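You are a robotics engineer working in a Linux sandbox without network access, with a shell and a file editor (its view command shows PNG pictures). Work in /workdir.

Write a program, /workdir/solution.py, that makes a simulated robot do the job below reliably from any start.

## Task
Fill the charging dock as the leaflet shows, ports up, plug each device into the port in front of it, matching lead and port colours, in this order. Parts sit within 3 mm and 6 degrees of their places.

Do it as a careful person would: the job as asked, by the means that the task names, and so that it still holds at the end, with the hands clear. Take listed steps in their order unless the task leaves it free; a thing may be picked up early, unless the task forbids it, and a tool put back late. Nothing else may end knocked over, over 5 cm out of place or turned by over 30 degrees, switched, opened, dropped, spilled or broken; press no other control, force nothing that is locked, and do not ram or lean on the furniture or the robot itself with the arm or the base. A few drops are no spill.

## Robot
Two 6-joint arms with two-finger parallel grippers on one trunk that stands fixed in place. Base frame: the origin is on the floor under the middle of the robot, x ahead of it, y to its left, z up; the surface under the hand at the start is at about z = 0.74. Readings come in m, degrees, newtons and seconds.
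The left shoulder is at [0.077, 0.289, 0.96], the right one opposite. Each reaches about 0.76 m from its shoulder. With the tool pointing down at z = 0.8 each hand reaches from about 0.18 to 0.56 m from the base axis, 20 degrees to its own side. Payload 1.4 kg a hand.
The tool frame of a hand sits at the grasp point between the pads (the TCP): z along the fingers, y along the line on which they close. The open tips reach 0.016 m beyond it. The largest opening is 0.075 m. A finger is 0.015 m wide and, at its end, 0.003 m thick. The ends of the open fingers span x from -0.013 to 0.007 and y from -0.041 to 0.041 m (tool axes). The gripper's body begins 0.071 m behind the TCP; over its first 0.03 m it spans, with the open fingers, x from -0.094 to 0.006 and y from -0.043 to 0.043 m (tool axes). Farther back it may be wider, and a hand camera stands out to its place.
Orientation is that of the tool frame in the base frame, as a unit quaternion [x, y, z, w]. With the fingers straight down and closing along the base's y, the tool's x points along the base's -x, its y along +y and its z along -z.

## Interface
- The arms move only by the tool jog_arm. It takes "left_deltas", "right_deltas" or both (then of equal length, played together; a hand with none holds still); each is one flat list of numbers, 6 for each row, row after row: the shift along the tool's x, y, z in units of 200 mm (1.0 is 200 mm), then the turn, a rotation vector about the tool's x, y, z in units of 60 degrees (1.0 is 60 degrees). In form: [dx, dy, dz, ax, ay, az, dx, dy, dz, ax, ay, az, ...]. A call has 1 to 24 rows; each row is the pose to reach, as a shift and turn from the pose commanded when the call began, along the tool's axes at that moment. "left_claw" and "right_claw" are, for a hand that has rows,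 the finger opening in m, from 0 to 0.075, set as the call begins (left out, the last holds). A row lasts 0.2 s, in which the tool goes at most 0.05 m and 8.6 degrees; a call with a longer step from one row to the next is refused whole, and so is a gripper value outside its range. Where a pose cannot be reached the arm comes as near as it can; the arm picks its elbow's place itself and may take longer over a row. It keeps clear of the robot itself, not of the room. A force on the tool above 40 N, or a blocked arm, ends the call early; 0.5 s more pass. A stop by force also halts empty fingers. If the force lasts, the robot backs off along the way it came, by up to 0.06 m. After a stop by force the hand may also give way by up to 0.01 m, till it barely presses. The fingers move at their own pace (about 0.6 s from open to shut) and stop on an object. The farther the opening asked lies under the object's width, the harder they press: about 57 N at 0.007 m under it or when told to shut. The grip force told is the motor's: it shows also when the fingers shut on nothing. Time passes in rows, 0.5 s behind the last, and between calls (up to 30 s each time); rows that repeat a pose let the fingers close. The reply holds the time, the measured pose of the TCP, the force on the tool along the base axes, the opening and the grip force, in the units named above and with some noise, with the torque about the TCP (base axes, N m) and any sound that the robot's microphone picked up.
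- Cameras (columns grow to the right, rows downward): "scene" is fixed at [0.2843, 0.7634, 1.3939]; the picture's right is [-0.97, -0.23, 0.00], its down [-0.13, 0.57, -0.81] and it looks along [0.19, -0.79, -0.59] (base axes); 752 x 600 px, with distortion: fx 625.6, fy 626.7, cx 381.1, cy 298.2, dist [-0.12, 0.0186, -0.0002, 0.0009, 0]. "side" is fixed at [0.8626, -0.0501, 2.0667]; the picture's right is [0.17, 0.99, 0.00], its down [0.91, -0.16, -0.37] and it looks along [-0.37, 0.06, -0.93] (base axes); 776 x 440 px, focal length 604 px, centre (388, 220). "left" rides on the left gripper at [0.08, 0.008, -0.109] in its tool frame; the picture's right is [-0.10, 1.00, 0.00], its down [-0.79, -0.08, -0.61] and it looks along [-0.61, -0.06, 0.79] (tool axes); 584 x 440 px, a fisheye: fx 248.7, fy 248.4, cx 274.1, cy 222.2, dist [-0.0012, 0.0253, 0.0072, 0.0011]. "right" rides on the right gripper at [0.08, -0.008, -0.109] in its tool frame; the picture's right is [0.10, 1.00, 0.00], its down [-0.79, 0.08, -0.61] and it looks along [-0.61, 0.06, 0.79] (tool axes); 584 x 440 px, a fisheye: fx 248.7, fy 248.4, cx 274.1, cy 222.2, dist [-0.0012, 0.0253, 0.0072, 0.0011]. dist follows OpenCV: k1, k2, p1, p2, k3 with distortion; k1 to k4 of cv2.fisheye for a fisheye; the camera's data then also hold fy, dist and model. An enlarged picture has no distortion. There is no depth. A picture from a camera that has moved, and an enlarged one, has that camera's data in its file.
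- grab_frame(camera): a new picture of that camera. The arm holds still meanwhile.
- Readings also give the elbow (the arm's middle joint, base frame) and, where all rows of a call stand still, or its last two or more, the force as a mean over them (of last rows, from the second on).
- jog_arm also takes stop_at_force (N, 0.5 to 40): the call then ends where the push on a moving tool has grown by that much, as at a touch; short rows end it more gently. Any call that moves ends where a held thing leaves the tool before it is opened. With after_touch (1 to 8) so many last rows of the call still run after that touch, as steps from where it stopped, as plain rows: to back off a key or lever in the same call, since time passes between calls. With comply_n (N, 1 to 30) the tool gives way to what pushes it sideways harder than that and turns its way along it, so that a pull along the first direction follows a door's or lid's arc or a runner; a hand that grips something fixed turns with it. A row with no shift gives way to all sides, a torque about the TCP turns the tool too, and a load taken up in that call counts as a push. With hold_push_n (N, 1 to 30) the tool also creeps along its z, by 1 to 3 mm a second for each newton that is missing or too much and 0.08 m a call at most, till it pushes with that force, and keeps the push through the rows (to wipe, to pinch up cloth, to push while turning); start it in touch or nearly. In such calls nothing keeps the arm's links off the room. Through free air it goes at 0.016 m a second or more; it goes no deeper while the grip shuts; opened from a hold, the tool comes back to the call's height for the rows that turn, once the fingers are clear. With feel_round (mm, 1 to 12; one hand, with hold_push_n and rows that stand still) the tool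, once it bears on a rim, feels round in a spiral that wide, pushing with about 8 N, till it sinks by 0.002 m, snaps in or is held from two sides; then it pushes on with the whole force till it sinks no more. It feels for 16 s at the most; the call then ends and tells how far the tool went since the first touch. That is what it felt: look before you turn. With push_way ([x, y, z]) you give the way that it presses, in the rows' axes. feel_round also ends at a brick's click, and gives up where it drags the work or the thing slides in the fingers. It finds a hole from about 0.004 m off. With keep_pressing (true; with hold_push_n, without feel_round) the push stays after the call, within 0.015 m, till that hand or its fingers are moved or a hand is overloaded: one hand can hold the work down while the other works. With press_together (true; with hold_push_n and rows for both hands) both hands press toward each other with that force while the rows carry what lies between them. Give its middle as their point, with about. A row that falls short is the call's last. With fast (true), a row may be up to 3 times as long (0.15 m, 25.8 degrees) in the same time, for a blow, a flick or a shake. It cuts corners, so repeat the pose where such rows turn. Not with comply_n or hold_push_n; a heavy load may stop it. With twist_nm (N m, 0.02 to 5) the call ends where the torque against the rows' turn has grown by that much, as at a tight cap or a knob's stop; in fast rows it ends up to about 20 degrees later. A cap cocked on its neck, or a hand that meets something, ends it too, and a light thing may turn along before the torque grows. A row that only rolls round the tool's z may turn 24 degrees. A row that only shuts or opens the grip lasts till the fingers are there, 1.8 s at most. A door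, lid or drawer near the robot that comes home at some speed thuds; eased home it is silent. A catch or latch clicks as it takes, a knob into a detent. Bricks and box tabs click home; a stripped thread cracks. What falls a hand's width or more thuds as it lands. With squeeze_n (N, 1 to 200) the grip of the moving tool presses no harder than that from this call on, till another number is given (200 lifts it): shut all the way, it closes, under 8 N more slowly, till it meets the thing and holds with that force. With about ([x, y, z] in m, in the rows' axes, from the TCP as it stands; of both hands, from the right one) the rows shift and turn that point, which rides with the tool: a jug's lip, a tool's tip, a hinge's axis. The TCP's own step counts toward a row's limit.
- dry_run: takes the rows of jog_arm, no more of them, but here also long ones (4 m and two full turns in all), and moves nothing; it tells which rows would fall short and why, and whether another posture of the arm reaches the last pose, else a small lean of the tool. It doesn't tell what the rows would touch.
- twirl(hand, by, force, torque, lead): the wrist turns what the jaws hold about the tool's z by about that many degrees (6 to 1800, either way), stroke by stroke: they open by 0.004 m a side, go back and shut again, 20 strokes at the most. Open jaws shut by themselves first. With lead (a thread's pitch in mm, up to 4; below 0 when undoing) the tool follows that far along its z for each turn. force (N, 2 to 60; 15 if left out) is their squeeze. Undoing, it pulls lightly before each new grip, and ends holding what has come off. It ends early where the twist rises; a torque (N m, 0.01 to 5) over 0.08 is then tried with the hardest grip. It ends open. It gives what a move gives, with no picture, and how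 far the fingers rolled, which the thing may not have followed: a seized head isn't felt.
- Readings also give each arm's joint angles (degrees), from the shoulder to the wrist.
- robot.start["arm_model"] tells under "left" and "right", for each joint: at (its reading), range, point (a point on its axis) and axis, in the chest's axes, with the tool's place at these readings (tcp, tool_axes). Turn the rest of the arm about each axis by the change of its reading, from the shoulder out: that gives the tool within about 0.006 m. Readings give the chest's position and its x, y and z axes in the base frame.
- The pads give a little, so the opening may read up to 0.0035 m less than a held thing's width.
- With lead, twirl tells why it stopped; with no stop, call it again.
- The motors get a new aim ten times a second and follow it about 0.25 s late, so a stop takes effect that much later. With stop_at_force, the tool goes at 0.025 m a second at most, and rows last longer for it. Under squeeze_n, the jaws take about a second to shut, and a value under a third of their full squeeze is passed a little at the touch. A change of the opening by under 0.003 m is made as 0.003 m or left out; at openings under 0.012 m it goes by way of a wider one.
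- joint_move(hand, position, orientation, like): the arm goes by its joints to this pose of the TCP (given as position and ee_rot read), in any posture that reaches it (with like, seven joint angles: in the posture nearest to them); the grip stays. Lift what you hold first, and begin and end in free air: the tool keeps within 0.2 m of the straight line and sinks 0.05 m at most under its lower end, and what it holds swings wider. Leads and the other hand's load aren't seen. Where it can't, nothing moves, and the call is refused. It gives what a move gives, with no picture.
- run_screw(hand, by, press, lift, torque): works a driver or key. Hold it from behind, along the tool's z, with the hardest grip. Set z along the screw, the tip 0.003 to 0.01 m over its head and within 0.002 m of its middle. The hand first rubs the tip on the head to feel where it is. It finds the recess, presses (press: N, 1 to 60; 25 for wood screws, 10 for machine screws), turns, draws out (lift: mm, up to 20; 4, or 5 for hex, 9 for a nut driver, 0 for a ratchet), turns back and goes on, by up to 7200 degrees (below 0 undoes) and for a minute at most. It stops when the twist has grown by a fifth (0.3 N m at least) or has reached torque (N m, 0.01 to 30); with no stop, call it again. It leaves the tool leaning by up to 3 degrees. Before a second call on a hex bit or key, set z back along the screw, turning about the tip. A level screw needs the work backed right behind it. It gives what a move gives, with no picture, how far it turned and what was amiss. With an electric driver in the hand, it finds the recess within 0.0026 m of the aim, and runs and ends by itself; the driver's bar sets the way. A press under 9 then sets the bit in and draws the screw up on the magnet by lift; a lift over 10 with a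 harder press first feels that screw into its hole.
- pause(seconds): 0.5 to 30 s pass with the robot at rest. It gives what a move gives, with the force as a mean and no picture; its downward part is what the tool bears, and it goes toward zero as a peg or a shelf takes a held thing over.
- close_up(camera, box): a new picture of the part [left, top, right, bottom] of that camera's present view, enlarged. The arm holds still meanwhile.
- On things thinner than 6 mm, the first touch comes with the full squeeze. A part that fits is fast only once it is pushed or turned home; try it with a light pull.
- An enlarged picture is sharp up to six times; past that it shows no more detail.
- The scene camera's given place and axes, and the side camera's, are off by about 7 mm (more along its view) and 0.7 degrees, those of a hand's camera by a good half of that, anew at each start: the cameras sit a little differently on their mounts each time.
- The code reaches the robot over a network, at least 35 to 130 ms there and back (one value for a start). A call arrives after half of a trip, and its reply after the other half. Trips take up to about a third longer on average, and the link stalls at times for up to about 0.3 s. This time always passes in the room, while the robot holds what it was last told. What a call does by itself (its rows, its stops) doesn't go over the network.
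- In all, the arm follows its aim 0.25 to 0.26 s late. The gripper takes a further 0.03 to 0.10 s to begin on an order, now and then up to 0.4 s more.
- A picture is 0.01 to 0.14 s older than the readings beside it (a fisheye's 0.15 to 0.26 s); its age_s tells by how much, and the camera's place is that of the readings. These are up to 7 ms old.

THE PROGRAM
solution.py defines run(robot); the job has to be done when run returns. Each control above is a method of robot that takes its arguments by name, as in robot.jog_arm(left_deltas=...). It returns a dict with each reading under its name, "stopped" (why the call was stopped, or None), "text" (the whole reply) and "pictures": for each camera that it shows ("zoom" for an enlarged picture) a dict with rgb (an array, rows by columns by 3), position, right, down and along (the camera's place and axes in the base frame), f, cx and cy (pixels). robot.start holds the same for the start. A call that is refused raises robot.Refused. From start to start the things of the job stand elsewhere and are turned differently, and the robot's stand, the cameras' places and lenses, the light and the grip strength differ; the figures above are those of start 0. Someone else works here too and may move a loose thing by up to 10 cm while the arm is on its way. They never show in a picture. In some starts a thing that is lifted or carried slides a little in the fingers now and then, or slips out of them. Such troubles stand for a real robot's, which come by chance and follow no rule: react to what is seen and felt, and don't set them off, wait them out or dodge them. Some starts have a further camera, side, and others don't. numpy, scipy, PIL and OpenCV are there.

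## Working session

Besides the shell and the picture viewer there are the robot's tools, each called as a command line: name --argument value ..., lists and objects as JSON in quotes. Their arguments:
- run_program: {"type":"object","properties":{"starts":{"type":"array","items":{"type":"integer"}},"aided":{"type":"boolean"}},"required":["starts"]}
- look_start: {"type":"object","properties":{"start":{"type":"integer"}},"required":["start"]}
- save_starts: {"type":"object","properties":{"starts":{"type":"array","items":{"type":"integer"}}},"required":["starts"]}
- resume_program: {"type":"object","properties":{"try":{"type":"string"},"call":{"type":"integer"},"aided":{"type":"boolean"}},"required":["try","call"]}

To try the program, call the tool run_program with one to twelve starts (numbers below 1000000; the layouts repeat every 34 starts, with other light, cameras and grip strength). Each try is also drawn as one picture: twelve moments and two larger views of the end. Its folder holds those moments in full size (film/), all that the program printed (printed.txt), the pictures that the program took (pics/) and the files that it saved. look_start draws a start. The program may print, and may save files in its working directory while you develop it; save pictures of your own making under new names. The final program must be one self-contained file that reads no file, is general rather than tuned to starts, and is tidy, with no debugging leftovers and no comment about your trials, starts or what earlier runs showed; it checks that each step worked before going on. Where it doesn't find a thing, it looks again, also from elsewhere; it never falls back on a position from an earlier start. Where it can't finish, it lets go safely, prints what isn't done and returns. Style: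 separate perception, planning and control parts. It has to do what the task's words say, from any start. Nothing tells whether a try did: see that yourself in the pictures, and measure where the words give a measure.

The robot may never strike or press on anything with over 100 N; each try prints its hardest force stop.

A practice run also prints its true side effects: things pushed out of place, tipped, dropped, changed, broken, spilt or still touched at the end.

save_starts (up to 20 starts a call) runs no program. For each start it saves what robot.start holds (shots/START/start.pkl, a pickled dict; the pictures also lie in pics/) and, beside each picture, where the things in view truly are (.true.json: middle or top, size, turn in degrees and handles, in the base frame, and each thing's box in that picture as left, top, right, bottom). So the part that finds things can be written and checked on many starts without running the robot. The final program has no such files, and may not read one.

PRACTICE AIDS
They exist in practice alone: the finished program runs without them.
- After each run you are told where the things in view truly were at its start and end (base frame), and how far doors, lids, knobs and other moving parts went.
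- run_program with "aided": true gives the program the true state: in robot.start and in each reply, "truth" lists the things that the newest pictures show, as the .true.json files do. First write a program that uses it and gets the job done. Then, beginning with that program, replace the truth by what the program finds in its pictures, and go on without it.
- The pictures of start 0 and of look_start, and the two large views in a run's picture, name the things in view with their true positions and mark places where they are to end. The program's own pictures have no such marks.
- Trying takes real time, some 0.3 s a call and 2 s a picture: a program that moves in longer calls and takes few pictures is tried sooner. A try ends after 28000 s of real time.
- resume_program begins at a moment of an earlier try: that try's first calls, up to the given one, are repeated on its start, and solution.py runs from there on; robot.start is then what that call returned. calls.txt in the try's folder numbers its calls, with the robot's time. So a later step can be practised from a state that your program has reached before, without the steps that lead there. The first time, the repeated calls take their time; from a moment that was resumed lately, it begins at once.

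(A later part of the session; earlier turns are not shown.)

```bash
cd /workdir && cat src/00_head.py src/10_parts.py src/20_view.py
```

```text
"""Fill the charging dock as its leaflet shows and plug every device in."""
import contextlib
from dataclasses import dataclass, replace
import itertools

import cv2
import numpy as np
from scipy import ndimage
from scipy.sparse.csgraph import dijkstra
from scipy.spatial import ConvexHull
from scipy.spatial.transform import Rotation

MM = 0.001
TABLE_Z = 0.74
X, Y, Z = np.eye(3)


class Setback(Exception):
    """A step did not go as planned; the job takes stock and tries again."""


# ======================================================================
# Geometry. A frame is a 4 x 4 matrix; most helpers also take stacks of them.
# ======================================================================

def unit(v):
    v = np.asarray(v, float)
    return v / np.maximum(np.linalg.norm(v, axis=-1, keepdims=True), 1e-12)


def dot(a, b):
    return np.sum(a * b, axis=-1)


def cross_matrix(vector):
    return np.cross(np.eye(3), np.asarray(vector, float)[..., None, :])


def spin(vector):
    """Rotation matrix of a rotation vector in radians."""
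    angle, cross = np.linalg.norm(vector, axis=-1)[..., None, None] / np.pi, cross_matrix(vector)
    return np.eye(3) + np.sinc(angle) * cross + 0.5 * np.sinc(angle / 2) ** 2 * cross @ cross


def turn(axis, degrees):
    return spin(np.radians(degrees)[..., None] * np.asarray(axis, float))


def pose(position=(0, 0, 0), rotation=np.eye(3)):
    frame = np.zeros(np.broadcast_shapes(np.shape(position)[:-1], np.shape(rotation)[:-2]) + (4, 4))
    frame[..., :3, :3], frame[..., :3, 3], frame[..., 3, 3] = rotation, position, 1
    return frame


def inverse(frame):
    return np.linalg.inv(frame)


def apply(frame, points):
    """Points carried by one frame; a stack of frames gives a stack of point sets."""
    shift = frame[:3, 3] if frame.ndim == 2 else frame[..., None, :3, 3]
    return np.asarray(points, float) @ frame[..., :3, :3].swapaxes(-1, -2) + shift


def shifted(frame, shift):
    """The frame moved along the axes that it is given in."""
    return pose(frame[..., :3, 3] + shift, frame[..., :3, :3])


def nudged(frame, step):
    """The frame shifted and turned about its own axes by a 6-vector."""
    return frame @ pose(step[..., :3], spin(step[..., 3:]))


def gap(frame, other):
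    """The 6-vector that nudges one frame onto the other."""
    relative = inverse(frame) @ other
    return np.concatenate([relative[..., :3, 3], Rotation.from_matrix(relative[..., :3, :3]).as_rotvec()], -1)


def apart(frame, other):
    """Distance in metres and angle in degrees between two frames."""
    step = gap(frame, other)
    return np.linalg.norm(step[..., :3], axis=-1), np.degrees(np.linalg.norm(step[..., 3:], axis=-1))


def adjoint(frame):
    """Carries a 6-vector from a frame's own axes to the axes that the frame is given in."""
    rotation = frame[:3, :3]
    return np.block([[rotation, cross_matrix(frame[:3, 3]) @ rotation], [np.zeros((3, 3)), rotation]])


def line(start, goal, step=10 * MM, degrees=4.0):
    """Frames on the straight way from one frame to another, without the first."""
    distance, angle = apart(start, goal)
    count = int(max(distance / step, angle / degrees)) + 1
    return nudged(start, np.arange(1, count + 1)[:, None] / count * gap(start, goal))


def flat_pose(x, y, z, yaw):
    return pose((x, y, z), turn(Z, yaw))


def yaw_of(frame):
    return heading(frame[:3, 0])


def heading(vector):
    return np.degrees(np.arctan2(vector[..., 1], vector[..., 0]))


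def wrap(degrees, period=360.0):
    return (degrees + period / 2) % period - period / 2


def spreads(shift_mm, turn_degrees):
    """Standard deviations of a 6-vector."""
    return np.r_[np.broadcast_to(shift_mm, 3) * MM, np.radians(np.broadcast_to(turn_degrees, 3))]


def lattice(xs, ys, zs):
    return np.array(list(itertools.product(xs, ys, zs)), float)


CUBE = lattice(*[(-0.5, 0.5)] * 3)


class Solid:
    """A convex body, given by its corners and the planes of its faces."""

    def __init__(self, corners, normals, offsets):
        self.corners, self.normals, self.offsets = corners, normals, offsets

    @staticmethod
    def box(frame, size):
        size = np.asarray(size, float)
        return Solid(CUBE * size, np.vstack([np.eye(3), -np.eye(3)]), np.tile(size / 2, 2)).placed(frame)

    @staticmethod
    def rod(start, end, width):
        along = unit(end - start)
        across = unit(np.cross(along, np.eye(3)[np.abs(along).argmin()]))
        frame = pose((start + end) / 2, np.c_[across, np.cross(along, across), along])
        return Solid.box(frame, (width, width, np.linalg.norm(end - start) + width))

    @staticmethod
    def hull(corners):
        planes = np.unique(ConvexHull(corners).equations.round(6), axis=0)
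        return Solid(corners, planes[:, :3], -planes[:, 3])

    def placed(self, frame):
        normals = self.normals @ frame[:3, :3].T
        return Solid(apply(frame, self.corners), normals, self.offsets + normals @ frame[:3, 3])

    def distance(self, points):
        """How far points lie outside a box; below zero inside."""
        heights = points @ self.normals.T - self.offsets
        return np.linalg.norm(np.maximum(heights, 0), axis=-1) + np.minimum(heights.max(-1), 0)

    def entry(self, eye, points, margin=0.0):
        """At what share of the way from the eye to each point the body, grown by a margin, begins."""
        height = eye @ self.normals.T - self.offsets - margin
        rate = (points - eye) @ self.normals.T
        crossing = -height / np.where(np.abs(rate) < 1e-12, 1e-12, rate)
        enter = np.maximum(np.where(rate < 0, crossing, 0).max(-1), 0)
        return np.where(enter < np.where(rate >= 0, crossing, np.inf).min(-1), enter, np.inf)


def in_sight(eye, points, solids, margin=MM):
    seen = np.ones(points.shape[:-1], bool)
    for solid in solids:
        seen &= solid.entry(eye, points, margin) >= 1
    return seen

# ======================================================================
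# The parts, by their own measures
# ======================================================================
# Dock frame: origin in the middle of the top face, x from the ports to the pockets,
# y toward the red port, z up.

DOCK_SIZE = np.array([140, 260, 36]) * MM
DOCK_SOLIDS = [Solid.box(pose(-DOCK_SIZE[2] / 2 * Z), DOCK_SIZE), Solid.box(pose((0, 0, -0.032)), (0.026, 0.306, 0.008))]
ROW_X = 27 * MM
PORT_X = -43 * MM
SLOT_Y = np.array([112, 56, 0, -56, -112]) * MM
BAY_Y = np.array([84, 28, -28, -84]) * MM
SLOT_SIZE = np.array([56.7, 5.7]) * MM
POCKET_SIZES = np.array([[60.2, 11.3], [59.2, 27.2], [47.2, 18.2], [41.2, 33.2]]) * MM
SLOT_DEPTH, POCKET_DEPTH = 16 * MM, 22 * MM
COLOURS = ("red", "white", "blue", "yellow")
RING_SIZE = np.array([30, 36, 1]) * MM
SOCKET_RIM, SOCKET_HOLE = np.array([(5.2, 11.0), (3.8, 9.7)]) * MM
CORD_RADIUS, LEAD_LENGTH = 1.75 * MM, 0.38


@dataclass
class Tint:
    """A colour as multiples of the table's red, green and blue, and how far its logarithms stray."""
    ratios: tuple
    hue_spread: float = 0.22
    shade_spread: float = 0.45


TINTS = {
    "table": Tint((1.0, 1.0, 1.0), 0.025), "dock": Tint((0.43, 0.47, 0.58)), "hole": Tint((0.15, 0.16, 0.2)),
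    "red": Tint((1.0, 0.38, 0.35), 0.25), "white": Tint((0.98, 1.005, 1.07), 0.033, 0.4),
    "blue": Tint((0.3, 0.62, 1.25), 0.3), "yellow": Tint((1.15, 1.0, 0.38), 0.25),
    "teal": Tint((0.25, 0.5, 0.55), 0.2), "pink": Tint((0.86, 0.64, 0.72), 0.08),
    "grey": Tint((0.66, 0.675, 0.725), 0.04), "black": Tint((0.17, 0.17, 0.17), 0.3, 0.7),
    "wood": Tint((0.84, 0.71, 0.55), 0.06), "finger": Tint((0.3, 0.3, 0.33)),
}


@dataclass
class Block:
    """A box with rounded edges."""
    centre: np.ndarray
    size: np.ndarray
    rounding: float
    tint: str

    @staticmethod
    def upright(x, y, low, high, rounding, tint):
        """A block on the z axis; measures in millimetres."""
        return Block(np.array([0, 0, low + high]) / 2 * MM, np.array([x, y, high - low]) * MM, rounding * MM, tint)

    def solid(self):
        return Solid.box(pose(self.centre), self.size)


@dataclass(eq=False)
class Shape:
    """A loose part. Its frame sits at the end that goes in first, with the dock's axes when it is in place."""
    name: str
    blocks: list
    has_port: bool = False

    @property
    def body(self):
        return self.blocks[0]

    @property
    def size(self):
        return np.r_[self.body.size[:2], self.body.centre[2] + self.body.size[2] / 2]

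    @property
    def is_plug(self):
        return len(self.blocks) > 1

    @property
    def tip(self):
        """The length of a plug's metal end."""
        return self.blocks[1].size[2]

    @property
    def marks(self):
        """Points that tell a plug's ends apart, each with 1 where the lead's colour shows and 0 where not."""
        if not self.is_plug:
            return np.zeros((0, 4))
        behind = [(0, 0, self.size[2] + z * MM, 1) for z in (2.5, 6, 9.5)]
        return np.array(behind + [(0, 0, z * MM, 0) for z in (-4, -2, 3)])

    def solid(self, frame):
        return Solid.box(frame @ pose(self.size[2] / 2 * Z), self.size)

    def skin(self):
        """Points all over the part's edges and faces."""
        points = lattice(*(np.linspace(-0.5, 0.5, int(extent / (9 * MM)) + 2) for extent in self.size))
        return (points[np.abs(points).max(1) == 0.5] + 0.5 * Z) * self.size


DIVIDER = Shape("divider", [Block.upright(55.5, 4.5, 0, 60, 1.3, "grey")])
RACK = Shape("rack", [Block.upright(80, 219, 0, 20.5, 0.3, "wood")])
RACK_SLOTS = pose(lattice([0], np.arange(-88, 93, 36), [5]) * MM)
DEVICES = (
    Shape("phone", [Block.upright(59, 10, 0, 124, 2, "black")], True),
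    Shape("big battery pack", [Block.upright(58, 26, 0, 104, 2.5, "white")], True),
    Shape("slim battery pack", [Block.upright(46, 17, 0, 92, 2, "pink")], True),
    Shape("speaker", [Block.upright(40, 32, 0, 80, 2.5, "teal")], True),
)
WIDE_PLUGS = tuple(Shape(f"wide {colour} plug", [Block.upright(9, 16.8, 8.7, 34.4, 1.6, colour),
                                                 Block.upright(4.5, 12, 0, 8.7, 0.4, "")]) for colour in COLOURS)
NARROW_PLUGS = tuple(Shape(f"narrow {colour} plug", [Block.upright(7.5, 12.9, 6.5, 32.2, 1.3, colour),
                                                     Block.upright(2.7, 8.4, 0, 6.5, 0.4, "")]) for colour in COLOURS)


# The gripper, in the tool frame: a finger's reach toward -x and its thickness at each z, in millimetres.
FINGER_Z, FINGER_BACK, FINGER_THICKNESS = (-71, -62, -12, 15.5), (-94, -85, -31, -5), (28, 28, 7.7, 3)
FINGER_FRONT = 6
WIDE_OPEN = 0.075
PALM = Solid.box(pose((-0.044, 0, -0.086)), (0.1, 0.1, 0.03))
WRIST_SOLIDS = [Solid.box(pose((-0.044, 0, -0.16)), (0.075, 0.075, 0.13)),
                Solid.box(pose((0.05, 0, -0.118)), (0.11, 0.04, 0.035))]
ROBOT_STAND = [Solid.box(pose((0.06, y, 0.9)), (0.15, 0.14, 0.32)) for y in (-0.295, 0.295)]
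ROBOT_STAND.append(Solid.box(pose((-0.02, 0, 0.8)), (0.37, 0.9, 0.2)))


def finger_section(z, opening, across=2):
    """Points around both fingers at one depth."""
    xs = np.linspace(np.interp(z, FINGER_Z, FINGER_BACK), FINGER_FRONT, across)
    points = lattice(xs, (0, np.interp(z, FINGER_Z, FINGER_THICKNESS)), [z]) * MM + opening / 2 * Y
    return points, points * (1, -1, 1)


def gripper_solids(opening):
    sections = [finger_section(z, opening) for z in FINGER_Z]
    return [PALM] + [Solid.hull(np.vstack([section[side] for section in chosen]))
                     for side in (0, 1) for chosen in (sections[:3], sections[2:])]

# ======================================================================
# Perception: pictures and edge fitting
# ======================================================================

class View:
    """A picture with its lens, and the camera's pose in the base frame."""

    def __init__(self, picture, table=None):
        self.rgb = picture["rgb"]
        self.height, self.width = self.rgb.shape[:2]
        self.focal = np.array([picture["f"], picture.get("fy", picture["f"])], float)
        self.centre = np.array([picture["cx"], picture["cy"]], float)
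        self.lens = picture.get("model")
        self.dist = np.array(picture.get("dist", []), float)
        axes = np.array([picture["right"], picture["down"], picture["along"]], float).T
        self.told = pose(picture["position"], Rotation.from_matrix(axes).as_matrix())
        self.frame = self.told
        self.blockers = []
        self.image = cv2.GaussianBlur(self.rgb.astype(np.float32), (0, 0), 0.7)
        self.table = self.table_colour() if table is None else table
        colours = self.image[::5, ::5].reshape(-1, 3)
        for _ in range(2):
            bare = likeness(colours / self.table, "table") > 0.5
            if bare.mean() > 0.12:
                self.table = np.median(colours[bare], axis=0)

    @property
    def eye(self):
        return self.frame[:3, 3]

    def pixels(self, points):
        """Pixels of points that are given in the camera's own axes."""
        points = np.asarray(points, float)
        side, depth = points[..., :2], points[..., 2:]
        if self.lens == "fisheye":
            radius = np.maximum(np.linalg.norm(side, axis=-1, keepdims=True), 1e-9)
            angle = np.arctan2(radius, depth)
            flat = side / radius * angle * np.polyval(np.r_[self.dist[::-1], 1], angle ** 2)
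            return np.where(angle < 1.13, flat * self.focal + self.centre, -1e4)
        flat = side / np.maximum(depth, 1e-4)
        if self.lens:
            k1, k2, p1, p2, k3 = self.dist
            x, y = flat[..., 0], flat[..., 1]
            r2 = np.minimum(x * x + y * y, 1.5)
            gain = 1 + r2 * (k1 + r2 * (k2 + r2 * k3))
            flat = np.stack([x * gain + 2 * p1 * x * y + p2 * (r2 + 2 * x * x),
                             y * gain + p1 * (r2 + 2 * y * y) + 2 * p2 * x * y], -1)
        return np.clip(flat * self.focal + self.centre, -1e4, 1e4)

    def project(self, points):
        return self.pixels(apply(inverse(self.frame), points))

    def rays(self, pixels):
        """Unit directions, in the base frame, of the lines of sight through pixels."""
        pixels = np.asarray(pixels, float).reshape(-1, 1, 2)
        matrix = np.array([[self.focal[0], 0, self.centre[0]], [0, self.focal[1], self.centre[1]], [0, 0, 1]])
        if self.lens == "fisheye":
            flat = cv2.fisheye.undistortPoints(pixels, matrix, self.dist)
        else:
            flat = cv2.undistortPoints(pixels, matrix, self.dist if self.lens else None)
        flat = flat.reshape(-1, 2)
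        return unit(np.c_[flat, np.ones(len(flat))]) @ self.frame[:3, :3].T

    def on_level(self, pixels, z):
        rays = self.rays(pixels)
        return self.eye + rays * ((z - self.eye[2]) / np.minimum(rays[:, 2], -1e-3))[:, None]

    def shows(self, pixels, margin=2):
        u, v = pixels[..., 0], pixels[..., 1]
        return (u >= margin) & (v >= margin) & (u < self.width - 1 - margin) & (v < self.height - 1 - margin)

    def sees(self, points, others=()):
        """Whether points are in the picture, and hidden neither by the robot nor by other solids."""
        return (self.shows(self.project(points)) & in_sight(self.eye, points, self.blockers)
                & in_sight(self.eye, points, others, -0.3 * MM))

    def box_around(self, points, margin):
        """The part of the picture that holds some points, no smaller than enlarging is worth."""
        pixels = self.project(points)
        pixels = pixels[pixels[:, 0] > -1e3]
        if not len(pixels):
            raise Setback("the camera looks the wrong way")
        size = np.array([self.width, self.height]) - 1
        low, high = np.clip(pixels.min(0) - margin, 0, size), np.clip(pixels.max(0) + margin, 0, size)
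        half = np.maximum((high - low) / 2, 42)
        middle = np.clip((low + high) / 2, half, size - half)
        return [int(value) for value in np.r_[middle - half, middle + half]]

    def sample(self, pixels, layer=None):
        """Values of the picture, or of a layer of the same size, between pixels."""
        layer = self.image if layer is None else layer
        flat = pixels.reshape(-1, 2).astype(np.float32)
        padded = np.resize(flat, (len(flat) // 256 + 1, 256, 2))
        values = cv2.remap(layer, padded[..., 0], padded[..., 1], cv2.INTER_LINEAR)
        values = values.reshape((-1,) + layer.shape[2:])[:len(flat)]
        return values.reshape(pixels.shape[:-1] + layer.shape[2:])

    def table_colour(self):
        """The commonest light colour among the pixels that look at the work area."""
        pixels = self.project(level_grid((0.2, 0.7), (-0.55, 0.5), TABLE_Z, 0.006))
        colours = self.sample(pixels[self.shows(pixels)])
        if len(colours) < 30:
            colours = self.image[::6, ::6].reshape(-1, 3)
        light = colours[colours[:, 1] > 0.6 * np.percentile(colours[:, 1], 90)]
        return np.maximum(np.median(light, axis=0), 1.0)


def level_grid(xs, ys, z, step):
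    x, y = np.meshgrid(np.arange(*xs, step), np.arange(*ys, step), indexing="ij")
    return np.stack([x, y, np.full_like(x, z)], -1)


def likeness(ratios, name):
    """How much colours, as multiples of the table's, resemble a tint under some shading."""
    tint = TINTS[name]
    logs = np.log(np.maximum(ratios, 0.02) / tint.ratios)
    shade = logs.mean(-1)
    hue = np.sum((logs - shade[..., None]) ** 2, -1)
    return np.exp(-0.5 * (hue / tint.hue_spread ** 2 + (shade / tint.shade_spread) ** 2))


@dataclass
class Edges:
    """Points on edges, each with the edge's direction and a direction across it.

    `contrast` is the change of colour to expect when crossing that way, zero if unknown.
    `inside` then names the tint that is left behind, if that is known. `inward` limits the
    search on that side, where another edge runs close by.
    """
    points: np.ndarray
    along: np.ndarray
    across: np.ndarray
    contrast: np.ndarray
    inside: np.ndarray
    inward: np.ndarray

    @staticmethod
    def line(start, end, across, inside="", outside="", step=2 * MM, inward=np.inf):
        start, end = np.asarray(start, float), np.asarray(end, float)
        count = max(3, int(np.linalg.norm(end - start) / step))
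        points = start + (np.arange(count)[:, None] + 0.5) / count * (end - start)
        contrast = np.subtract(TINTS[outside].ratios, TINTS[inside].ratios) if outside else np.zeros(3)
        directions = (np.tile(unit(v), (count, 1)) for v in (end - start, across, contrast))
        return Edges(points, *directions, np.full(count, "" if outside else inside, "U12"), np.full(count, inward))

    @staticmethod
    def rectangle(centre, size, inside="", outside="", corner=MM, step=2 * MM):
        """The outline of a level rectangle, short of its corners."""
        sides = []
        for (out, run), sign in itertools.product(((0, 1), (1, 0)), (-1, 1)):
            middle = np.asarray(centre, float) + sign * size[out] / 2 * np.eye(3)[out]
            half = (size[run] / 2 - corner) * np.eye(3)[run]
            sides.append(Edges.line(middle - half, middle + half, sign * np.eye(3)[out], inside, outside, step))
        return Edges.join(sides)

    @staticmethod
    def join(parts):
        return Edges(*(np.concatenate(column) for column in zip(*(vars(part).values() for part in parts))))

    def placed(self, frame):
        rotation = frame[:3, :3].T
        return replace(self, points=apply(frame, self.points), along=self.along @ rotation, across=self.across @ rotation)

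    def __getitem__(self, chosen):
        return Edges(*(column[chosen] for column in vars(self).values()))


@dataclass
class Matches:
    """Where the edges of a model were found in one view."""
    view: View
    points: np.ndarray
    pixels: np.ndarray
    normals: np.ndarray
    weights: np.ndarray
    sought: int

    def errors(self, frame):
        return np.sum((self.view.project(apply(frame, self.points)) - self.pixels) * self.normals, -1)


def match_edges(view, edges, frame, reach, faintest=2.0):
    """Looks across each edge of a model, up to `reach` metres either way, for a colour step."""
    to_camera = inverse(view.frame) @ frame
    points = apply(to_camera, edges.points)
    pixels = view.pixels(points)
    tangents = unit(view.pixels(apply(to_camera, edges.points + 0.2 * MM * edges.along)) - pixels)
    normals = tangents[:, ::-1] * [1, -1]
    outward = np.sum((view.pixels(apply(to_camera, edges.points + 0.2 * MM * edges.across)) - pixels) * normals, -1)
    normals = normals * np.where(outward < 0, -1, 1)[:, None]
    shown = view.shows(pixels, 4) & (points[:, 2] > 0.02) & in_sight(view.eye, apply(frame, edges.points), view.blockers)
    if not shown.any():
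        return Matches(view, edges.points[shown], pixels[shown], normals[shown], np.zeros(0), 0)
    edges, pixels, tangents, normals = edges[shown], pixels[shown], tangents[shown], normals[shown]
    scale = view.focal[0] / np.median(np.linalg.norm(points[shown], axis=1))
    span = float(np.clip(reach * scale, 2.0, 70))
    offsets = np.arange(-np.ceil(span) - 1.5, np.ceil(span) + 1.6, 0.5)
    spots = pixels[:, None] + offsets[:, None] * normals[:, None]
    profile = sum(view.sample(spots + k * tangents[:, None]) for k in (-1.5, 0, 1.5)) / 3
    slope = profile[:, 2:] - profile[:, :-2]
    known = np.any(edges.contrast != 0, axis=1)
    strength = np.where(known[:, None], np.einsum("nkc,nc->nk", slope, edges.contrast),
                        np.linalg.norm(slope, axis=-1))
    strength = strength * (view.shows(spots[:, 2:], 2) & view.shows(spots[:, :-2], 2))
    before, middle, after = strength[:, :-2], strength[:, 1:-1], strength[:, 2:]
    offsets = offsets[2:-2]
    peaks = (middle >= before) & (middle > after) & (middle > faintest) & (offsets > -1.5 - scale * edges.inward[:, None])
    merit = peaks * np.sqrt(np.maximum(middle, 0)) * np.exp(-0.5 * (offsets / (0.8 * span)) ** 2)
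    for name in set(edges.inside) - {""}:
        own = edges.inside == name
        like = np.pad(likeness(profile[own] / view.table, name), ((0, 0), (3, 3)), "edge")
        merit[own] *= 0.1 + like[:, :-10] * (1 - 0.7 * like[:, 10:])
    rows, best = np.arange(len(merit)), merit.argmax(1)
    found = merit[rows, best] > 0
    before, middle, after = before[rows, best], middle[rows, best], after[rows, best]
    offset = offsets[best] + 0.25 * (before - after) / np.minimum(before - 2 * middle + after, -1e-6)
    weights = np.clip(middle / 8.0, 0.2, 1.0)
    return Matches(view, edges.points[found], (pixels + offset[:, None] * normals)[found],
                   normals[found], weights[found], len(found))


@dataclass
class Fit:
    """A fitted pose, the information on its nudges, and how well the edges bear it out."""
    frame: np.ndarray
    information: np.ndarray
    support: float
    count: int

    def spread(self):
        """Largest standard deviation of the position, in metres."""
        covariance = np.linalg.inv(self.information + 1e-3 * np.eye(6))
        return float(np.sqrt(np.linalg.eigvalsh(covariance[:3, :3])[-1]))


def fit_pose(views, model, guess, prior, reaches, start=None, edge_noise=1.8):
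    """Moves a model from its guessed pose onto the edges of the views.

    `model(view, frame)` gives the edges to expect, `prior` the standard deviations of the
    guess along its own axes, `reaches` the search width of each round in metres.
    """
    frame = guess if start is None else start
    steps = np.diag([1e-5] * 3 + [1e-4] * 3)
    stiffness = np.diag(1 / np.asarray(prior) ** 2)
    for reach in reaches:
        found = [match_edges(view, model(view, frame), frame, reach) for view in views]
        weights = np.concatenate([m.weights for m in found])
        if len(weights) < 8:
            return Fit(frame, np.zeros((6, 6)), 0.0, 0)
        widths = np.concatenate([np.full(len(m.weights), reach * m.view.focal[0] / np.linalg.norm(
            m.view.eye - frame[:3, 3])) for m in found])
        for share in (0.6, 0.35, 0.2, 0.12):
            errors = np.concatenate([m.errors(frame) for m in found])
            slopes = np.stack([(np.concatenate([m.errors(nudged(frame, s)) for m in found]) - errors) / s.sum()
                               for s in steps], 1)
            trust = weights / (1 + (errors / np.maximum(share * widths, 0.7)) ** 2) ** 2 / edge_noise ** 2
            information = slopes.T @ (slopes * trust[:, None])
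            pull = stiffness @ gap(frame, guess) - slopes.T @ (trust * errors)
            frame = nudged(frame, np.linalg.solve(information + stiffness, pull))
    close = np.abs(np.concatenate([m.errors(frame) for m in found])) < np.maximum(0.15 * widths, 1.0)
    return Fit(frame, information, close.sum() / sum(m.sought for m in found), int(close.sum()))



def outline(block, eye):
    """The silhouette of a block with rounded edges, for an eye given in the block's part frame."""
    inner, sides = block.size / 2 - block.rounding, []
    for run, signs in itertools.product(range(3), itertools.product((-1, 1), repeat=2)):
        along, corner = np.eye(3)[run], np.roll(np.r_[0, signs], run)
        middle = block.centre + corner * inner
        across = unit(np.cross(along, eye - middle))
        across = across * np.sign(across @ corner)
        if np.all(across * corner >= 0):
            face = np.sum(block.size * np.abs(across) * ((eye - middle) * corner < 0))
            middle, half = middle + block.rounding * across, inner[run] - 0.3 * MM
            sides.append(Edges.line(middle - half * along, middle + half * along, across, block.tint,
                                    step=max(half / 8, 0.2 * MM), inward=face / 2))
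    return Edges.join(sides)


def socket_edges(shape):
    return Edges.rectangle(shape.size[2] * Z, SOCKET_RIM, corner=0.7 * MM, step=MM)


def shape_edges(shape, view, frame, others=()):
    """The edges of a part that a view should show, with other solids standing around."""
    eye = apply(inverse(frame), view.eye)
    parts = []
    for block in shape.blocks:
        edges = outline(block, eye)
        rest = [other.solid() for other in shape.blocks if other is not block]
        parts.append(edges[in_sight(eye, edges.points, rest, 0.0)])
    if shape.has_port and eye[2] > shape.size[2] + 10 * MM:
        parts.append(socket_edges(shape))
    edges = Edges.join(parts)
    return edges[in_sight(view.eye, apply(frame, edges.points), others, -0.5 * MM)]
```

```bash
cd /workdir && cat src/54_plan.py src/56_grip.py src/58_places.py
```

```text
# ======================================================================
# Planning: keeping clear
# ======================================================================

@dataclass
class Load:
    """What a hand carries: points in the tool frame, a length of lead that hangs down, and where a lead is tied."""
    points: np.ndarray
    hanging: float = 0.0
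    tether: np.ndarray = None
    leash: float = 0.0


NO_LOAD = Load(np.zeros((0, 3)))


def hand_spheres(openings):
    """Centres and radii of spheres that cover the hand at one or more openings, with least to spare at the fingertips."""
    groups = []
    for z, opening in itertools.product((15.5, 11, 6, 0, -6, -12, -19, -27, -35, -44, -53, -62, -71), np.ravel(openings)):
        points = np.vstack(finger_section(z, opening, 3 + int((16 - z) / 12)))
        groups.append((points / MM, np.clip((10 - z) / 12, 0, 5)))
    groups += [(lattice((-80, -56, -32, -8), (-36, -12, 12, 36), [-86]), 22), (lattice([-44], [0], (-120, -150, -185)), 40),
               (lattice(range(0, 80, 13), (-5, 5), [-118]), 10), (lattice([87], (-9, 9), [-118]), 19)]
    return (np.vstack([points for points, _ in groups]) * MM,
            np.concatenate([np.full(len(points), radius) for points, radius in groups]) * MM)


class Planner:
    """Tests poses of one arm against the things around it and finds ways between them."""

    MARGIN = 16 * MM
    EFFORT = np.array([1.0, 0.8, 0.6, 0.5, 0.5, 0.35])

    def __init__(self, chain, calibration):
        self.chain, self.calibration = chain, calibration
        self.random = np.random.default_rng(0)

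    def slack(self, tools):
        return self.chain.slack(self.calibration.reading_for(tools))

    def solids(self, tool, opening):
        """The arm's links, its wrist and then its gripper at a pose."""
        joints, axes, _ = self.calibration.bent(self.calibration.posture(self.calibration.reading_for(tool)))
        crossing = (tool @ self.chain.crossing)[:3]
        bones = [*joints[:4], crossing, crossing + 0.055 * self.chain.side * axes[4]]
        rods = [Solid.rod(start, end, 0.09) for start, end in zip(bones, bones[1:])]
        return rods + [solid.placed(tool) for solid in [*WRIST_SOLIDS, *gripper_solids(opening)]]

    def clearance(self, tools, solids, opening, load=NO_LOAD):
        """How far the arm and its load stay from the table and the solids, for a stack of poses."""
        hand, radii = hand_spheres(opening)
        joints, axes, _ = self.chain.links(self.chain.solve(tools)[0])
        forearm = joints[:, 2:3] + np.linspace(0.4, 1, 4)[:, None] * (joints[:, 3:4] - joints[:, 2:3])
        motor = (tools @ self.chain.crossing)[:, None, :3] + 0.06 * self.chain.side * axes[:, 4:5]
        lead = tools[:, None, :3, 3] - np.arange(load.hanging - 0.025, 0, -0.02)[:, None] * Z
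        centres = np.concatenate([apply(tools, np.vstack([hand, load.points])), forearm, motor, lead], 1)
        radii = np.r_[radii, np.zeros(len(load.points)), np.full(5, 0.047), np.full(lead.shape[1], 0.025)]
        radii = np.broadcast_to(radii, centres.shape[:2])
        room = centres[..., 2] - TABLE_Z - radii
        for solid in solids:
            low, high = solid.corners.min(0), solid.corners.max(0)
            near = np.maximum(low - centres, centres - high).max(-1) < radii + 2 * self.MARGIN
            room[near] = np.minimum(room[near], solid.distance(centres[near]) - radii[near])
        if load.tether is not None:
            room[:, 0] = np.minimum(room[:, 0], load.leash - np.linalg.norm(tools[:, :3, 3] - load.tether, axis=1))
        return np.minimum(room.min(1), 2 * self.MARGIN)

    def sweep(self, start, goal, step, degrees):
        """Tool poses on the straight way between two sets of joint angles, without the first."""
        coarse = self.chain.forward(np.linspace(start, goal, 13))
        distance, angle = apart(coarse[:-1], coarse[1:])
        count = int(12 * max(distance.max() / step, angle.max() / degrees)) + 1
        return self.chain.forward(np.linspace(start, goal, count + 1)[1:])

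    def route(self, start, goal, solids, opening, load=NO_LOAD):
        """Joint angles of the corners of a free way between two tool poses."""
        ends = np.array([start, goal])
        tight = self.clearance(ends, solids, opening, load)
        end_angles, end_slack = self.chain.solve(ends)[0], self.slack(ends).min()

        def free(a, b):
            tools = self.sweep(a, b, 12 * MM, 4.0)
            reach = [distance + 0.002 * angle for distance, angle in (apart(end, tools) for end in ends)]
            needed = np.minimum(self.MARGIN, np.min(tight[:, None] + 0.15 * np.array(reach), 0)) - 1.5 * MM
            return (self.slack(tools).min() > min(1.0, end_slack - 0.5)
                    and np.all(self.clearance(tools, solids, opening, load) > needed))

        if self.slack(goal) < 0:
            raise Setback("a pose is out of reach")
        if free(*end_angles):
            return end_angles
        for scatter in (0.6, 1.0, 1.5, 1.5):
            nodes = np.vstack([end_angles, self.stopovers(ends, scatter, solids, opening, load)])
            cost = np.linalg.norm((nodes[:, None] - nodes) * self.EFFORT, axis=-1) + 8.0
            cost[0, 1] = cost[1, 0] = 0
            known = set()
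            for _ in range(120):
                lengths, before = dijkstra(cost, indices=1, return_predecessors=True)
                if np.isinf(lengths[0]):
                    break
                path = [0]
                while path[-1] != 1:
                    path.append(before[path[-1]])
                for a, b in zip(path, path[1:]):
                    if (a, b) not in known and not free(nodes[a], nodes[b]):
                        cost[a, b] = cost[b, a] = 0
                        break
                    known.add((a, b))
                else:
                    return nodes[path]
        raise Setback("no free way for the arm")

    def stopovers(self, ends, scatter, solids, opening, load):
        """Free postures above both ends of a way and around its middle."""
        lifts = lattice((0, -0.03, -0.07), [0], (0.025, 0.05, 0.09, 0.14))
        above = np.concatenate([shifted(end, lifts) for end in ends])
        a, b = self.chain.solve(ends)[0]
        angles = a + self.random.random((260, 1)) * (b - a)
        angles += scatter * (self.random.normal(size=(260, 6)) * (8, 12, 14, 18, 10, 18) + (0, -10, 0, -8, 0, 0))
        tools = np.concatenate([above, self.chain.forward(np.clip(angles, *self.chain.limits.T))])
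        tools = tools[self.slack(tools) > 3]
        return self.chain.solve(tools[self.clearance(tools, solids, opening, load) > self.MARGIN][:70])[0]

    def viewpoints(self, target, distances, solids, opening, elevation):
        """Free tool poses from which the camera looks down on a point, ahead of the fingers."""
        count = 2500
        draw = lambda low, high: self.random.uniform(low, high, count)
        bearing = heading(target - self.chain.root)
        rotations = turn(Z, bearing) @ turn(X, draw(-30, 30)) @ hand_rotation(draw(-85, 85) - 0.4 * bearing, draw(-20, 55))
        sights = dot(rotations, (turn(-Y, draw(-2, 22)) @ Z)[:, None])
        eyes = target - sights * draw(*distances)[:, None]
        tools = pose(eyes - rotations @ self.calibration.mount[:3, 3], rotations)
        tools = tools[(self.slack(tools) > 7) & (-sights[:, 2] > np.sin(np.radians(elevation)))][:400]
        return tools[self.clearance(tools, solids, opening) > self.MARGIN] if len(tools) else tools


# ======================================================================
# Planning: grips and the way of a part to its goal
# ======================================================================

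PAD = np.array([0, 0, 8 * MM])
FINGERTIP = np.array([(-5, 0, 15.5), (6, 0, 15.5)]) * MM
HALF_TURNS = pose(rotation=turn(Z, np.array([0.0, 180.0])))
STAND_OFF = 35 * MM
GRIP_PLAYS, TAKING_PLAY, RELEASE_PLAY = (16 * MM, 7 * MM), 12 * MM, 7 * MM
PINCH_OPENING, PINCH_WIDTH = 13 * MM, 1.2 * MM


@dataclass
class Grip:
    """The tool's pose in a part's frame, and the part's width between the pads."""
    tool: np.ndarray
    width: float
    fee: float = 0.0

    def opening(self, play):
        return min(self.width + play, WIDE_OPEN)

    def rolled(self, shape):
        """The same grip on a plug that has rolled a quarter turn between the fingers."""
        return Grip(pose(rotation=turn(Z, 90)) @ self.tool, shape.size[:2].sum() - self.width)

    def closed_at(self, tool):
        """The grip that results when the fingers close at another pose, and square the part up between them."""
        closing = self.tool[:3, 1]
        pad = apply(tool, PAD)
        rotation = spin(np.cross(tool[:3, 1], closing)) @ tool[:3, :3]
        return replace(self, tool=pose(pad - closing * (pad @ closing) - rotation @ PAD, rotation))


def grip_heights(shape, tilt):
    """Where along a part the pads may sit. On a plug, they can leave one end free for the other hand."""
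    if not shape.is_plug:
        return [shape.size[2] - 14 * MM if abs(tilt) < 60 else shape.body.centre[2]]
    if abs(tilt) < 60:
        return shape.size[2] - np.array([11.5, 6, 3]) * MM
    if abs(tilt) > 140:
        return [shape.tip]
    return np.array([shape.tip, shape.size[2] - 2 * MM]) - 2 * MM * np.sign(tilt)


def grips_of(shape, standing):
    """Grips on a part's upper end and, if it doesn't stand, steep ones across it."""
    tilts = (10, 25, 40, 53) if shape.is_plug else (-45, -25, -12, 0, 10, 20, 30, 40, 53)
    tilts += () if standing else (-135, -112, -90, -68, 70, 90, 110, 127) + (-155, 155) * shape.is_plug
    grips = []
    for yaw, tilt in itertools.product((0, 90, 180, 270), tilts):
        rotation, forward, edgewise = hand_rotation(yaw, tilt), turn(Z, yaw) @ X * np.sign(tilt), yaw % 180 == 90
        for rank, height in enumerate(grip_heights(shape, tilt)):
            point = height * Z - rotation @ PAD
            if 42 < abs(tilt) < 140:
                beyond = np.max((point + FINGERTIP @ rotation.T) @ forward) - np.abs(forward) @ shape.size / 2 + 1.2 * MM
                point = point - max(beyond, 0) * forward
            fee = 1.5 * edgewise + 0.5 * (tilt < 0) + (abs(tilt - 15) / 50 + rank ** 2 / 2 if abs(tilt) < 60 else abs(abs(tilt) - 90) / 80)
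            grips.append(Grip(pose(point, rotation), shape.size[1 - edgewise], fee))
    return grips


def way_out(frames, tools):
    """The direction in which open fingers leave a part: backward if it stands, upward if it lies."""
    closing = tools[..., :3, 1]
    return np.where(np.abs(frames[..., 2, 2:3]) > 0.8, -tools[..., :3, 2], unit(Z - closing * closing[..., 2:]))


class Itinerary:
    """The cheapest chain of grips, and of up to `relays` stopovers, by which the arms bring a part to a goal."""

    MOVE_FEE = 4.0

    def __init__(self, part, goals, stopovers, relays, planners, obstacles):
        self.part, self.planners, self.obstacles = part, planners, obstacles
        self.places = goals + stopovers
        self.ways = list(itertools.product(range(len(planners)), grips_of(part.shape, part.standing)))
        self.fees = np.array([place.fee for place in self.places])
        self.to_go = np.where(np.arange(len(self.places)) < len(goals), self.fees, np.inf)
        self.known_efforts = np.full((len(self.ways), len(self.places)), np.nan)
        for _ in range(relays):
            for way, onward in enumerate([self.onward(way) for way in range(len(self.ways))]):
                better = self.fees + onward < self.to_go
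                self.to_go[better] = np.minimum(self.to_go[better], self.fees[better] + self.efforts(way, better) + onward)

    def efforts(self, way, chosen):
        """The efforts of one hand and grip at some of the places."""
        missing = np.flatnonzero(chosen & np.isnan(self.known_efforts[way]))
        if len(missing):
            self.known_efforts[way, missing] = self.efforts_at([self.places[k] for k in missing], *self.ways[way], RELEASE_PLAY).min(1)
        return self.known_efforts[way, chosen]

    def onward(self, way):
        """What is left to pay once the part is held by one hand and grip."""
        useful = np.isfinite(self.to_go)
        return self.MOVE_FEE + np.min(self.efforts(way, useful) + self.to_go[useful], initial=np.inf)

    def efforts_at(self, places, hand, grip, play):
        """How awkward a grip is at each place, either way round; infinite where it can't be done."""
        planner = self.planners[hand]
        frames = np.array([place.frame for place in places])[:, None] @ HALF_TURNS
        rises = np.array([place.depth + 25 * MM for place in places])[:, None, None] * Z
        tools = frames @ grip.tool
        poses = np.array([tools, shifted(tools, rises), shifted(tools, STAND_OFF * way_out(frames, tools))])
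        tilts = np.degrees(np.arccos(np.clip(-tools[..., 2, 2], -1, 1)))
        slack, hopeful = np.zeros(tilts.shape), (tilts < [[place.most_tilt] for place in places]) & (planner.chain.slack(tools) > -15)
        if hopeful.any():
            slack[hopeful] = planner.slack(poses[:, hopeful]).min(0)
        efforts, reached = np.full(slack.shape, np.inf), slack > 3
        if reached.any():
            room = planner.clearance(poses[:, reached].reshape(-1, 4, 4), self.obstacles, (grip.width, grip.opening(play)))
            room = np.maximum(room.reshape(3, -1).min(0), 0) / MM
            eyes = (tools[reached] @ planner.calibration.mount)[:, :3, 3]
            hidden = ~in_sight(eyes, (frames[..., :3, 3] + rises - 22 * MM * Z)[reached], self.obstacles, 0.0)
            fees = grip.fee + hidden + np.maximum(tilts[reached] - 55, 0) / 9
            efforts[reached] = np.where(room > 0.3, fees + 8 / slack[reached] + 2 / (1 + room), np.inf)
        return efforts

    def best_grip(self):
        """The cost of the whole way from where the part is, and the hand, grip and play to begin it with."""
        here, best = [Place(self.part.grip_frame, self.part.depth)], (np.inf, None, None, None)
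        for (way, (hand, grip)), play in itertools.product(enumerate(self.ways), GRIP_PLAYS):
            costs = self.efforts_at(here, hand, grip, play)[0] + 12 * MM / play
            if costs.min() + self.MOVE_FEE < best[0] and costs.min() + self.onward(way) < best[0]:
                best = costs.min() + self.onward(way), hand, Grip(HALF_TURNS[costs.argmin()] @ grip.tool, grip.width), play
        return best

    def best_place(self, hand, grip):
        """The cost of the rest of the way with the part held in some grip, the next place, and its pose there."""
        touching = [place if place.depth else Place(shifted(place.frame, 4 * MM * Z)) for place in self.places]
        costs = self.efforts_at(touching, hand, grip, RELEASE_PLAY) + np.minimum(self.to_go, 100 + self.fees)[:, None]
        index, half_turn = np.unravel_index(costs.argmin(), costs.shape)
        return costs.min(), self.places[index], self.places[index].frame @ HALF_TURNS[half_turn]


DIRECTIONS = turn(Z, 137.5 * np.arange(800)) @ turn(X, np.degrees(np.arccos(np.linspace(-1, 1, 800)))) @ Z


def extents(grip, play):
    """Where, along each direction, the pieces of a gripping hand begin and where they end."""
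    sections = [np.vstack(finger_section(z, grip.opening(play))) for z in FINGER_Z]
    bulky = [np.vstack(sections[:3]), PALM.corners] + [solid.corners for solid in WRIST_SOLIDS]
    pieces = [np.vstack(sections[2:])] + [1.15 * corners - 0.15 * corners.mean(0) for corners in bulky]
    heights = [apply(grip.tool, corners) @ DIRECTIONS.T for corners in pieces]
    return np.array([(piece.min(0), piece.max(0)) for piece in heights], np.float32).swapaxes(0, 1)


class Passing(Itinerary):
    """The cheapest chain of grips by which a plug goes from hand to hand, up to `relays` times, and on to a goal."""

    def __init__(self, part, goals, meetings, relays, planners, obstacles):
        super().__init__(part, goals, [], 0, planners, obstacles)
        self.meetings = np.array([place.frame for place in meetings])
        self.hands = np.array([hand for hand, _ in self.ways])
        self.beginnings = np.array([extents(grip, TAKING_PLAY)[0] for _, grip in self.ways])
        self.strains, self.flanks = np.swapaxes([self.at_meetings(*way) for way in self.ways], 0, 1)
        self.rests = np.array([Itinerary.onward(self, way) for way in range(len(self.ways))])
        passes = np.array([self.passes(*way, *meeting).min(1) for way, *meeting in zip(self.ways, self.strains, self.flanks)])
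        for _ in range(relays):
            self.rests = np.minimum(self.rests, np.min(passes + self.rests, 1))

    def onward(self, way):
        return self.rests[way]

    def at_meetings(self, hand, grip):
        """How awkward a hand and grip are at each meeting, and how far the wrist keeps to its own side there."""
        planner, tools = self.planners[hand], self.meetings @ grip.tool
        flanks = planner.chain.side * ((tools @ planner.chain.crossing)[:, 1] - tools[:, 1, 3])
        strains = np.full(len(tools), np.inf)
        hopeful = (flanks > 0) & (tools[:, 2, 2] < 0.1) & (planner.chain.slack(tools) > 3)
        if hopeful.any():
            slack = planner.slack(tools[hopeful])
            room = planner.clearance(tools[hopeful], self.obstacles, grip.width)
            strains[hopeful] = np.where((slack > 8) & (room > Planner.MARGIN), 15 / slack, np.inf)
        return strains, flanks

    def passes(self, hand, grip, strains, flanks):
        """The cost of passing the plug from a hand and grip to each way, at each meeting."""
        others, fees = self.hands != hand, np.full(len(self.ways), np.inf)
        room = np.min([(self.beginnings[others] - end).max(-1).min(-1) for end in extents(grip, RELEASE_PLAY)[1]], 0) / MM
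        fees[others] = np.where(room > 2, self.MOVE_FEE + 8 / np.maximum(room, 1), np.inf)
        return fees[:, None] + strains + np.where(flanks + self.flanks > 0.17, self.strains, np.inf)

    def best_place(self, hand, grip):
        costs = self.passes(hand, grip, *self.at_meetings(hand, grip)) + self.rests[:, None] - self.MOVE_FEE
        direct = super().best_place(hand, grip)
        for way, meeting in zip(*np.unravel_index(np.argsort(costs, None)[:min(np.sum(costs < direct[0]), 200)], costs.shape)):
            frame, taking = self.meetings[meeting], self.ways[way][1]
            arms = (self.planners[hand], frame @ grip.tool), (self.planners[1 - hand], frame @ taking.tool)
            if all(planner.clearance(tool[None], other.solids(other_tool, 0.0)[:5], 0.0)[0] > Planner.MARGIN
                   for (planner, tool), (other, other_tool) in (arms, arms[::-1])):
                return costs[way, meeting], Place(frame, taking=taking), frame
        return direct


def table_places(part, stances, spots, yaws):
    """Places where a part rests on the table."""
    return [Place(frame, fee=1.0) for stance in stances for spot in spots for frame in resting(part.shape, stance, spot, yaws)]


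def spots_near(scene, part, point, count):
    """The free spots, handy for the arms, that are nearest to a point and have room for a part."""
    spots = scene.free_spots(part, part.shape.size[0 if part.standing else 2] / 2 + 14 * MM)
    spots = spots[(spots[:, 0] > 0.24) & (spots[:, 0] < 0.56) & (np.abs(spots[:, 1]) < 0.46)]
    return spots[np.argsort(np.linalg.norm(spots[:, :2] - point, axis=1))[:2 * count:2]]


def meetings(port):
    """Places in the air, within a lead's length of its port, at which a plug can change hands."""
    spot = port + 0.17 * unit(((0.3, 0, 0) - port) * (1, 1, 0))
    rotations = Rotation.random(1500, random_state=0).as_matrix()
    return [Place(frame) for frame in pose((max(spot[0], 0.32), spot[1], 0.93), rotations[rotations[:, 2, 2] > -0.3])]


def stopovers(scene, part, goals):
    """Places where a part can wait for another grip."""
    shape, places = part.shape, []
    if shape.is_plug:
        return meetings(scene.lead_of(part).port.frame[:3, 3])
    if shape is DIVIDER:
        places = scene.empty(scene.slots + scene.rack_slots[1:])
    elif shape is DEVICES[0]:
        places = scene.empty(scene.rack_slots[:1])
    elif shape.has_port:
        places = table_places(part, STANDING, spots_near(scene, part, (0.34, 0), 45), np.arange(0, 180, 45.0))
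    if not part.standing:
        places += table_places(part, LYING, spots_near(scene, part, (0.34, 0), 40)[::4], np.arange(0, 360, 30.0))
    return [place for place in places if place not in goals]


def aside_places(scene, part, points):
    """Places on the table where a device stands well away from some points."""
    spots = spots_near(scene, part, (0.34, 0.3), 200)
    away = np.linalg.norm(spots[:, None, :2] - np.array(points)[:, :2], axis=-1).min(1)
    return table_places(part, STANDING, spots[away > min(0.24, away.max() - 0.04)][:30], np.arange(0, 180, 45.0))


def ways_to_lay(scene, lead, planner, load, tilt, splay):
    """Free ways to lay a hanging lead down toward its port, so that its plugs trail out to the waiting spot.

    The hand keeps its `tilt` if it can, and the angle `splay` that it had to the plugs when the lead still lay.
    """
    paid_out, solids = np.arange(-0.035, load.hanging + 0.02, 8 * MM)[:, None], scene.solids(*lead.loose_plugs)
    options = np.array(list(itertools.product((0, 0.03, 0.06, 0.09), range(-75, 76, 25), (0, -20, 20, -40), (0, 1), (0.02, 0.05))))
    for inset, skew, lean, mirrored, low in options[np.argsort(np.abs(options) @ (60, 0.04, 0.05, 0.3, 20))]:
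        rotation = hand_rotation(heading(lead.outward) + (splay if mirrored else -splay) + skew, tilt + lean)
        course = np.maximum(load.hanging - paid_out, low) * Z + (0.03 - inset - np.maximum(paid_out, 0)) * lead.outward
        tools = pose(lead.waiting_spot + course - rotation @ FINGERTIP.mean(0), rotation)
        if (planner.slack(tools[::-3]).min() > 3 and planner.slack(tools[0]) > 3
                and planner.clearance(tools[:1], solids, PINCH_OPENING, load)[0] > 5 * MM
                and planner.clearance(tools[::-3], solids, PINCH_OPENING).min() > 8 * MM):
            yield tools


def touching(spots, rotations):
    """Tool poses in which the lowest corner of the shut fingertips touches the table at some spots."""
    corners = np.vstack([FINGERTIP + 3 * MM * Y, FINGERTIP - 3 * MM * Y]) @ rotations.swapaxes(1, 2)
    weights = corners[..., 2:] < corners[..., 2:].min(1, keepdims=True) + 0.1 * MM
    return pose(spots * (1, 1, 0) + TABLE_Z * Z - np.sum(weights * corners, 1) / weights.sum(1), rotations)


def tugs(scene, lead, planner, points, yaws):
    """Ways to take a lead by its cord and lay it down anew, the best first: pinch, lift, load and laying."""
    nearest, tether = lead.distance_to_tips(points), lead.tether()
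    index, half_turn, tilt = lattice(range(len(points)), (0, 180), (-15, 0, 15, 30, 40, 45, 49)).astype(int).T
    tools = touching(points[index], hand_rotation(yaws[index] + half_turn, tilt))
    hanging = LEAD_LENGTH - nearest[index] - 0.015 if tether is None else nearest[index] + 0.01
    outward = (points[index] - planner.chain.root) * (1, 1, 0)
    handy = unit(outward) * np.clip(np.linalg.norm(outward, axis=1, keepdims=True), 0.24, 0.57)
    lifted = shifted(tools, handy - outward + (hanging[:, None] + 0.035) * Z)
    slack = np.minimum(planner.slack(tools), planner.slack(lifted))
    room = planner.clearance(shifted(tools, 6 * MM * Z), scene.solids(), PINCH_OPENING)
    splays = heading(lead.tips.mean(0) - points[index]) - yaws[index] - half_turn
    costs = (hanging + 0.02 * np.abs(np.cos(np.radians(splays))) if tether is None else np.abs(hanging - 0.08)) / 0.02
    costs = np.where((slack > 3) & (room > 4 * MM), costs + np.abs(tilt) / 40 + 8 / np.maximum(slack, 1), np.inf)
    for k in np.argsort(costs)[:min(np.isfinite(costs).sum(), 12)]:
        load = replace(NO_LOAD, hanging=hanging[k], tether=tether, leash=LEAD_LENGTH - 0.05 - hanging[k])
        yield from ((tools[k], lifted[k], load, laying) for laying in ways_to_lay(scene, lead, planner, load, tilt[k], splays[k]))


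def rakes(scene, lead, planner, points, yaws):
    """Strokes of the shut fingers that draw a far cord closer, the best first."""
    index, roll, tilt = lattice(range(len(points)), (0, -45, 45, -80, 80), (30, 40, 48, 55, 60)).astype(int).T
    outward = unit((points[index] - planner.chain.root) * (1, 1, 0))
    bearings = heading(outward)
    tools = touching(points[index] + 0.013 * outward, hand_rotation(bearings, tilt) @ turn(Z, roll))
    usable = (np.abs(wrap(yaws[index] - bearings, 180)) > 45) & (planner.slack(tools) > 3) & (points[index, 0] > 0.55)
    for k in np.argsort(tilt / 20 + np.abs(roll) / 90 - lead.distance_to_tips(points)[index] / 0.025):
        stroke = shifted(tools[k], -np.arange(0, 0.085, 0.005)[:, None] * outward[k])
        if usable[k] and planner.clearance(shifted(stroke, 6 * MM * Z), scene.solids(*scene.plugs), 0.0).min() > 4 * MM:
            yield stroke
```

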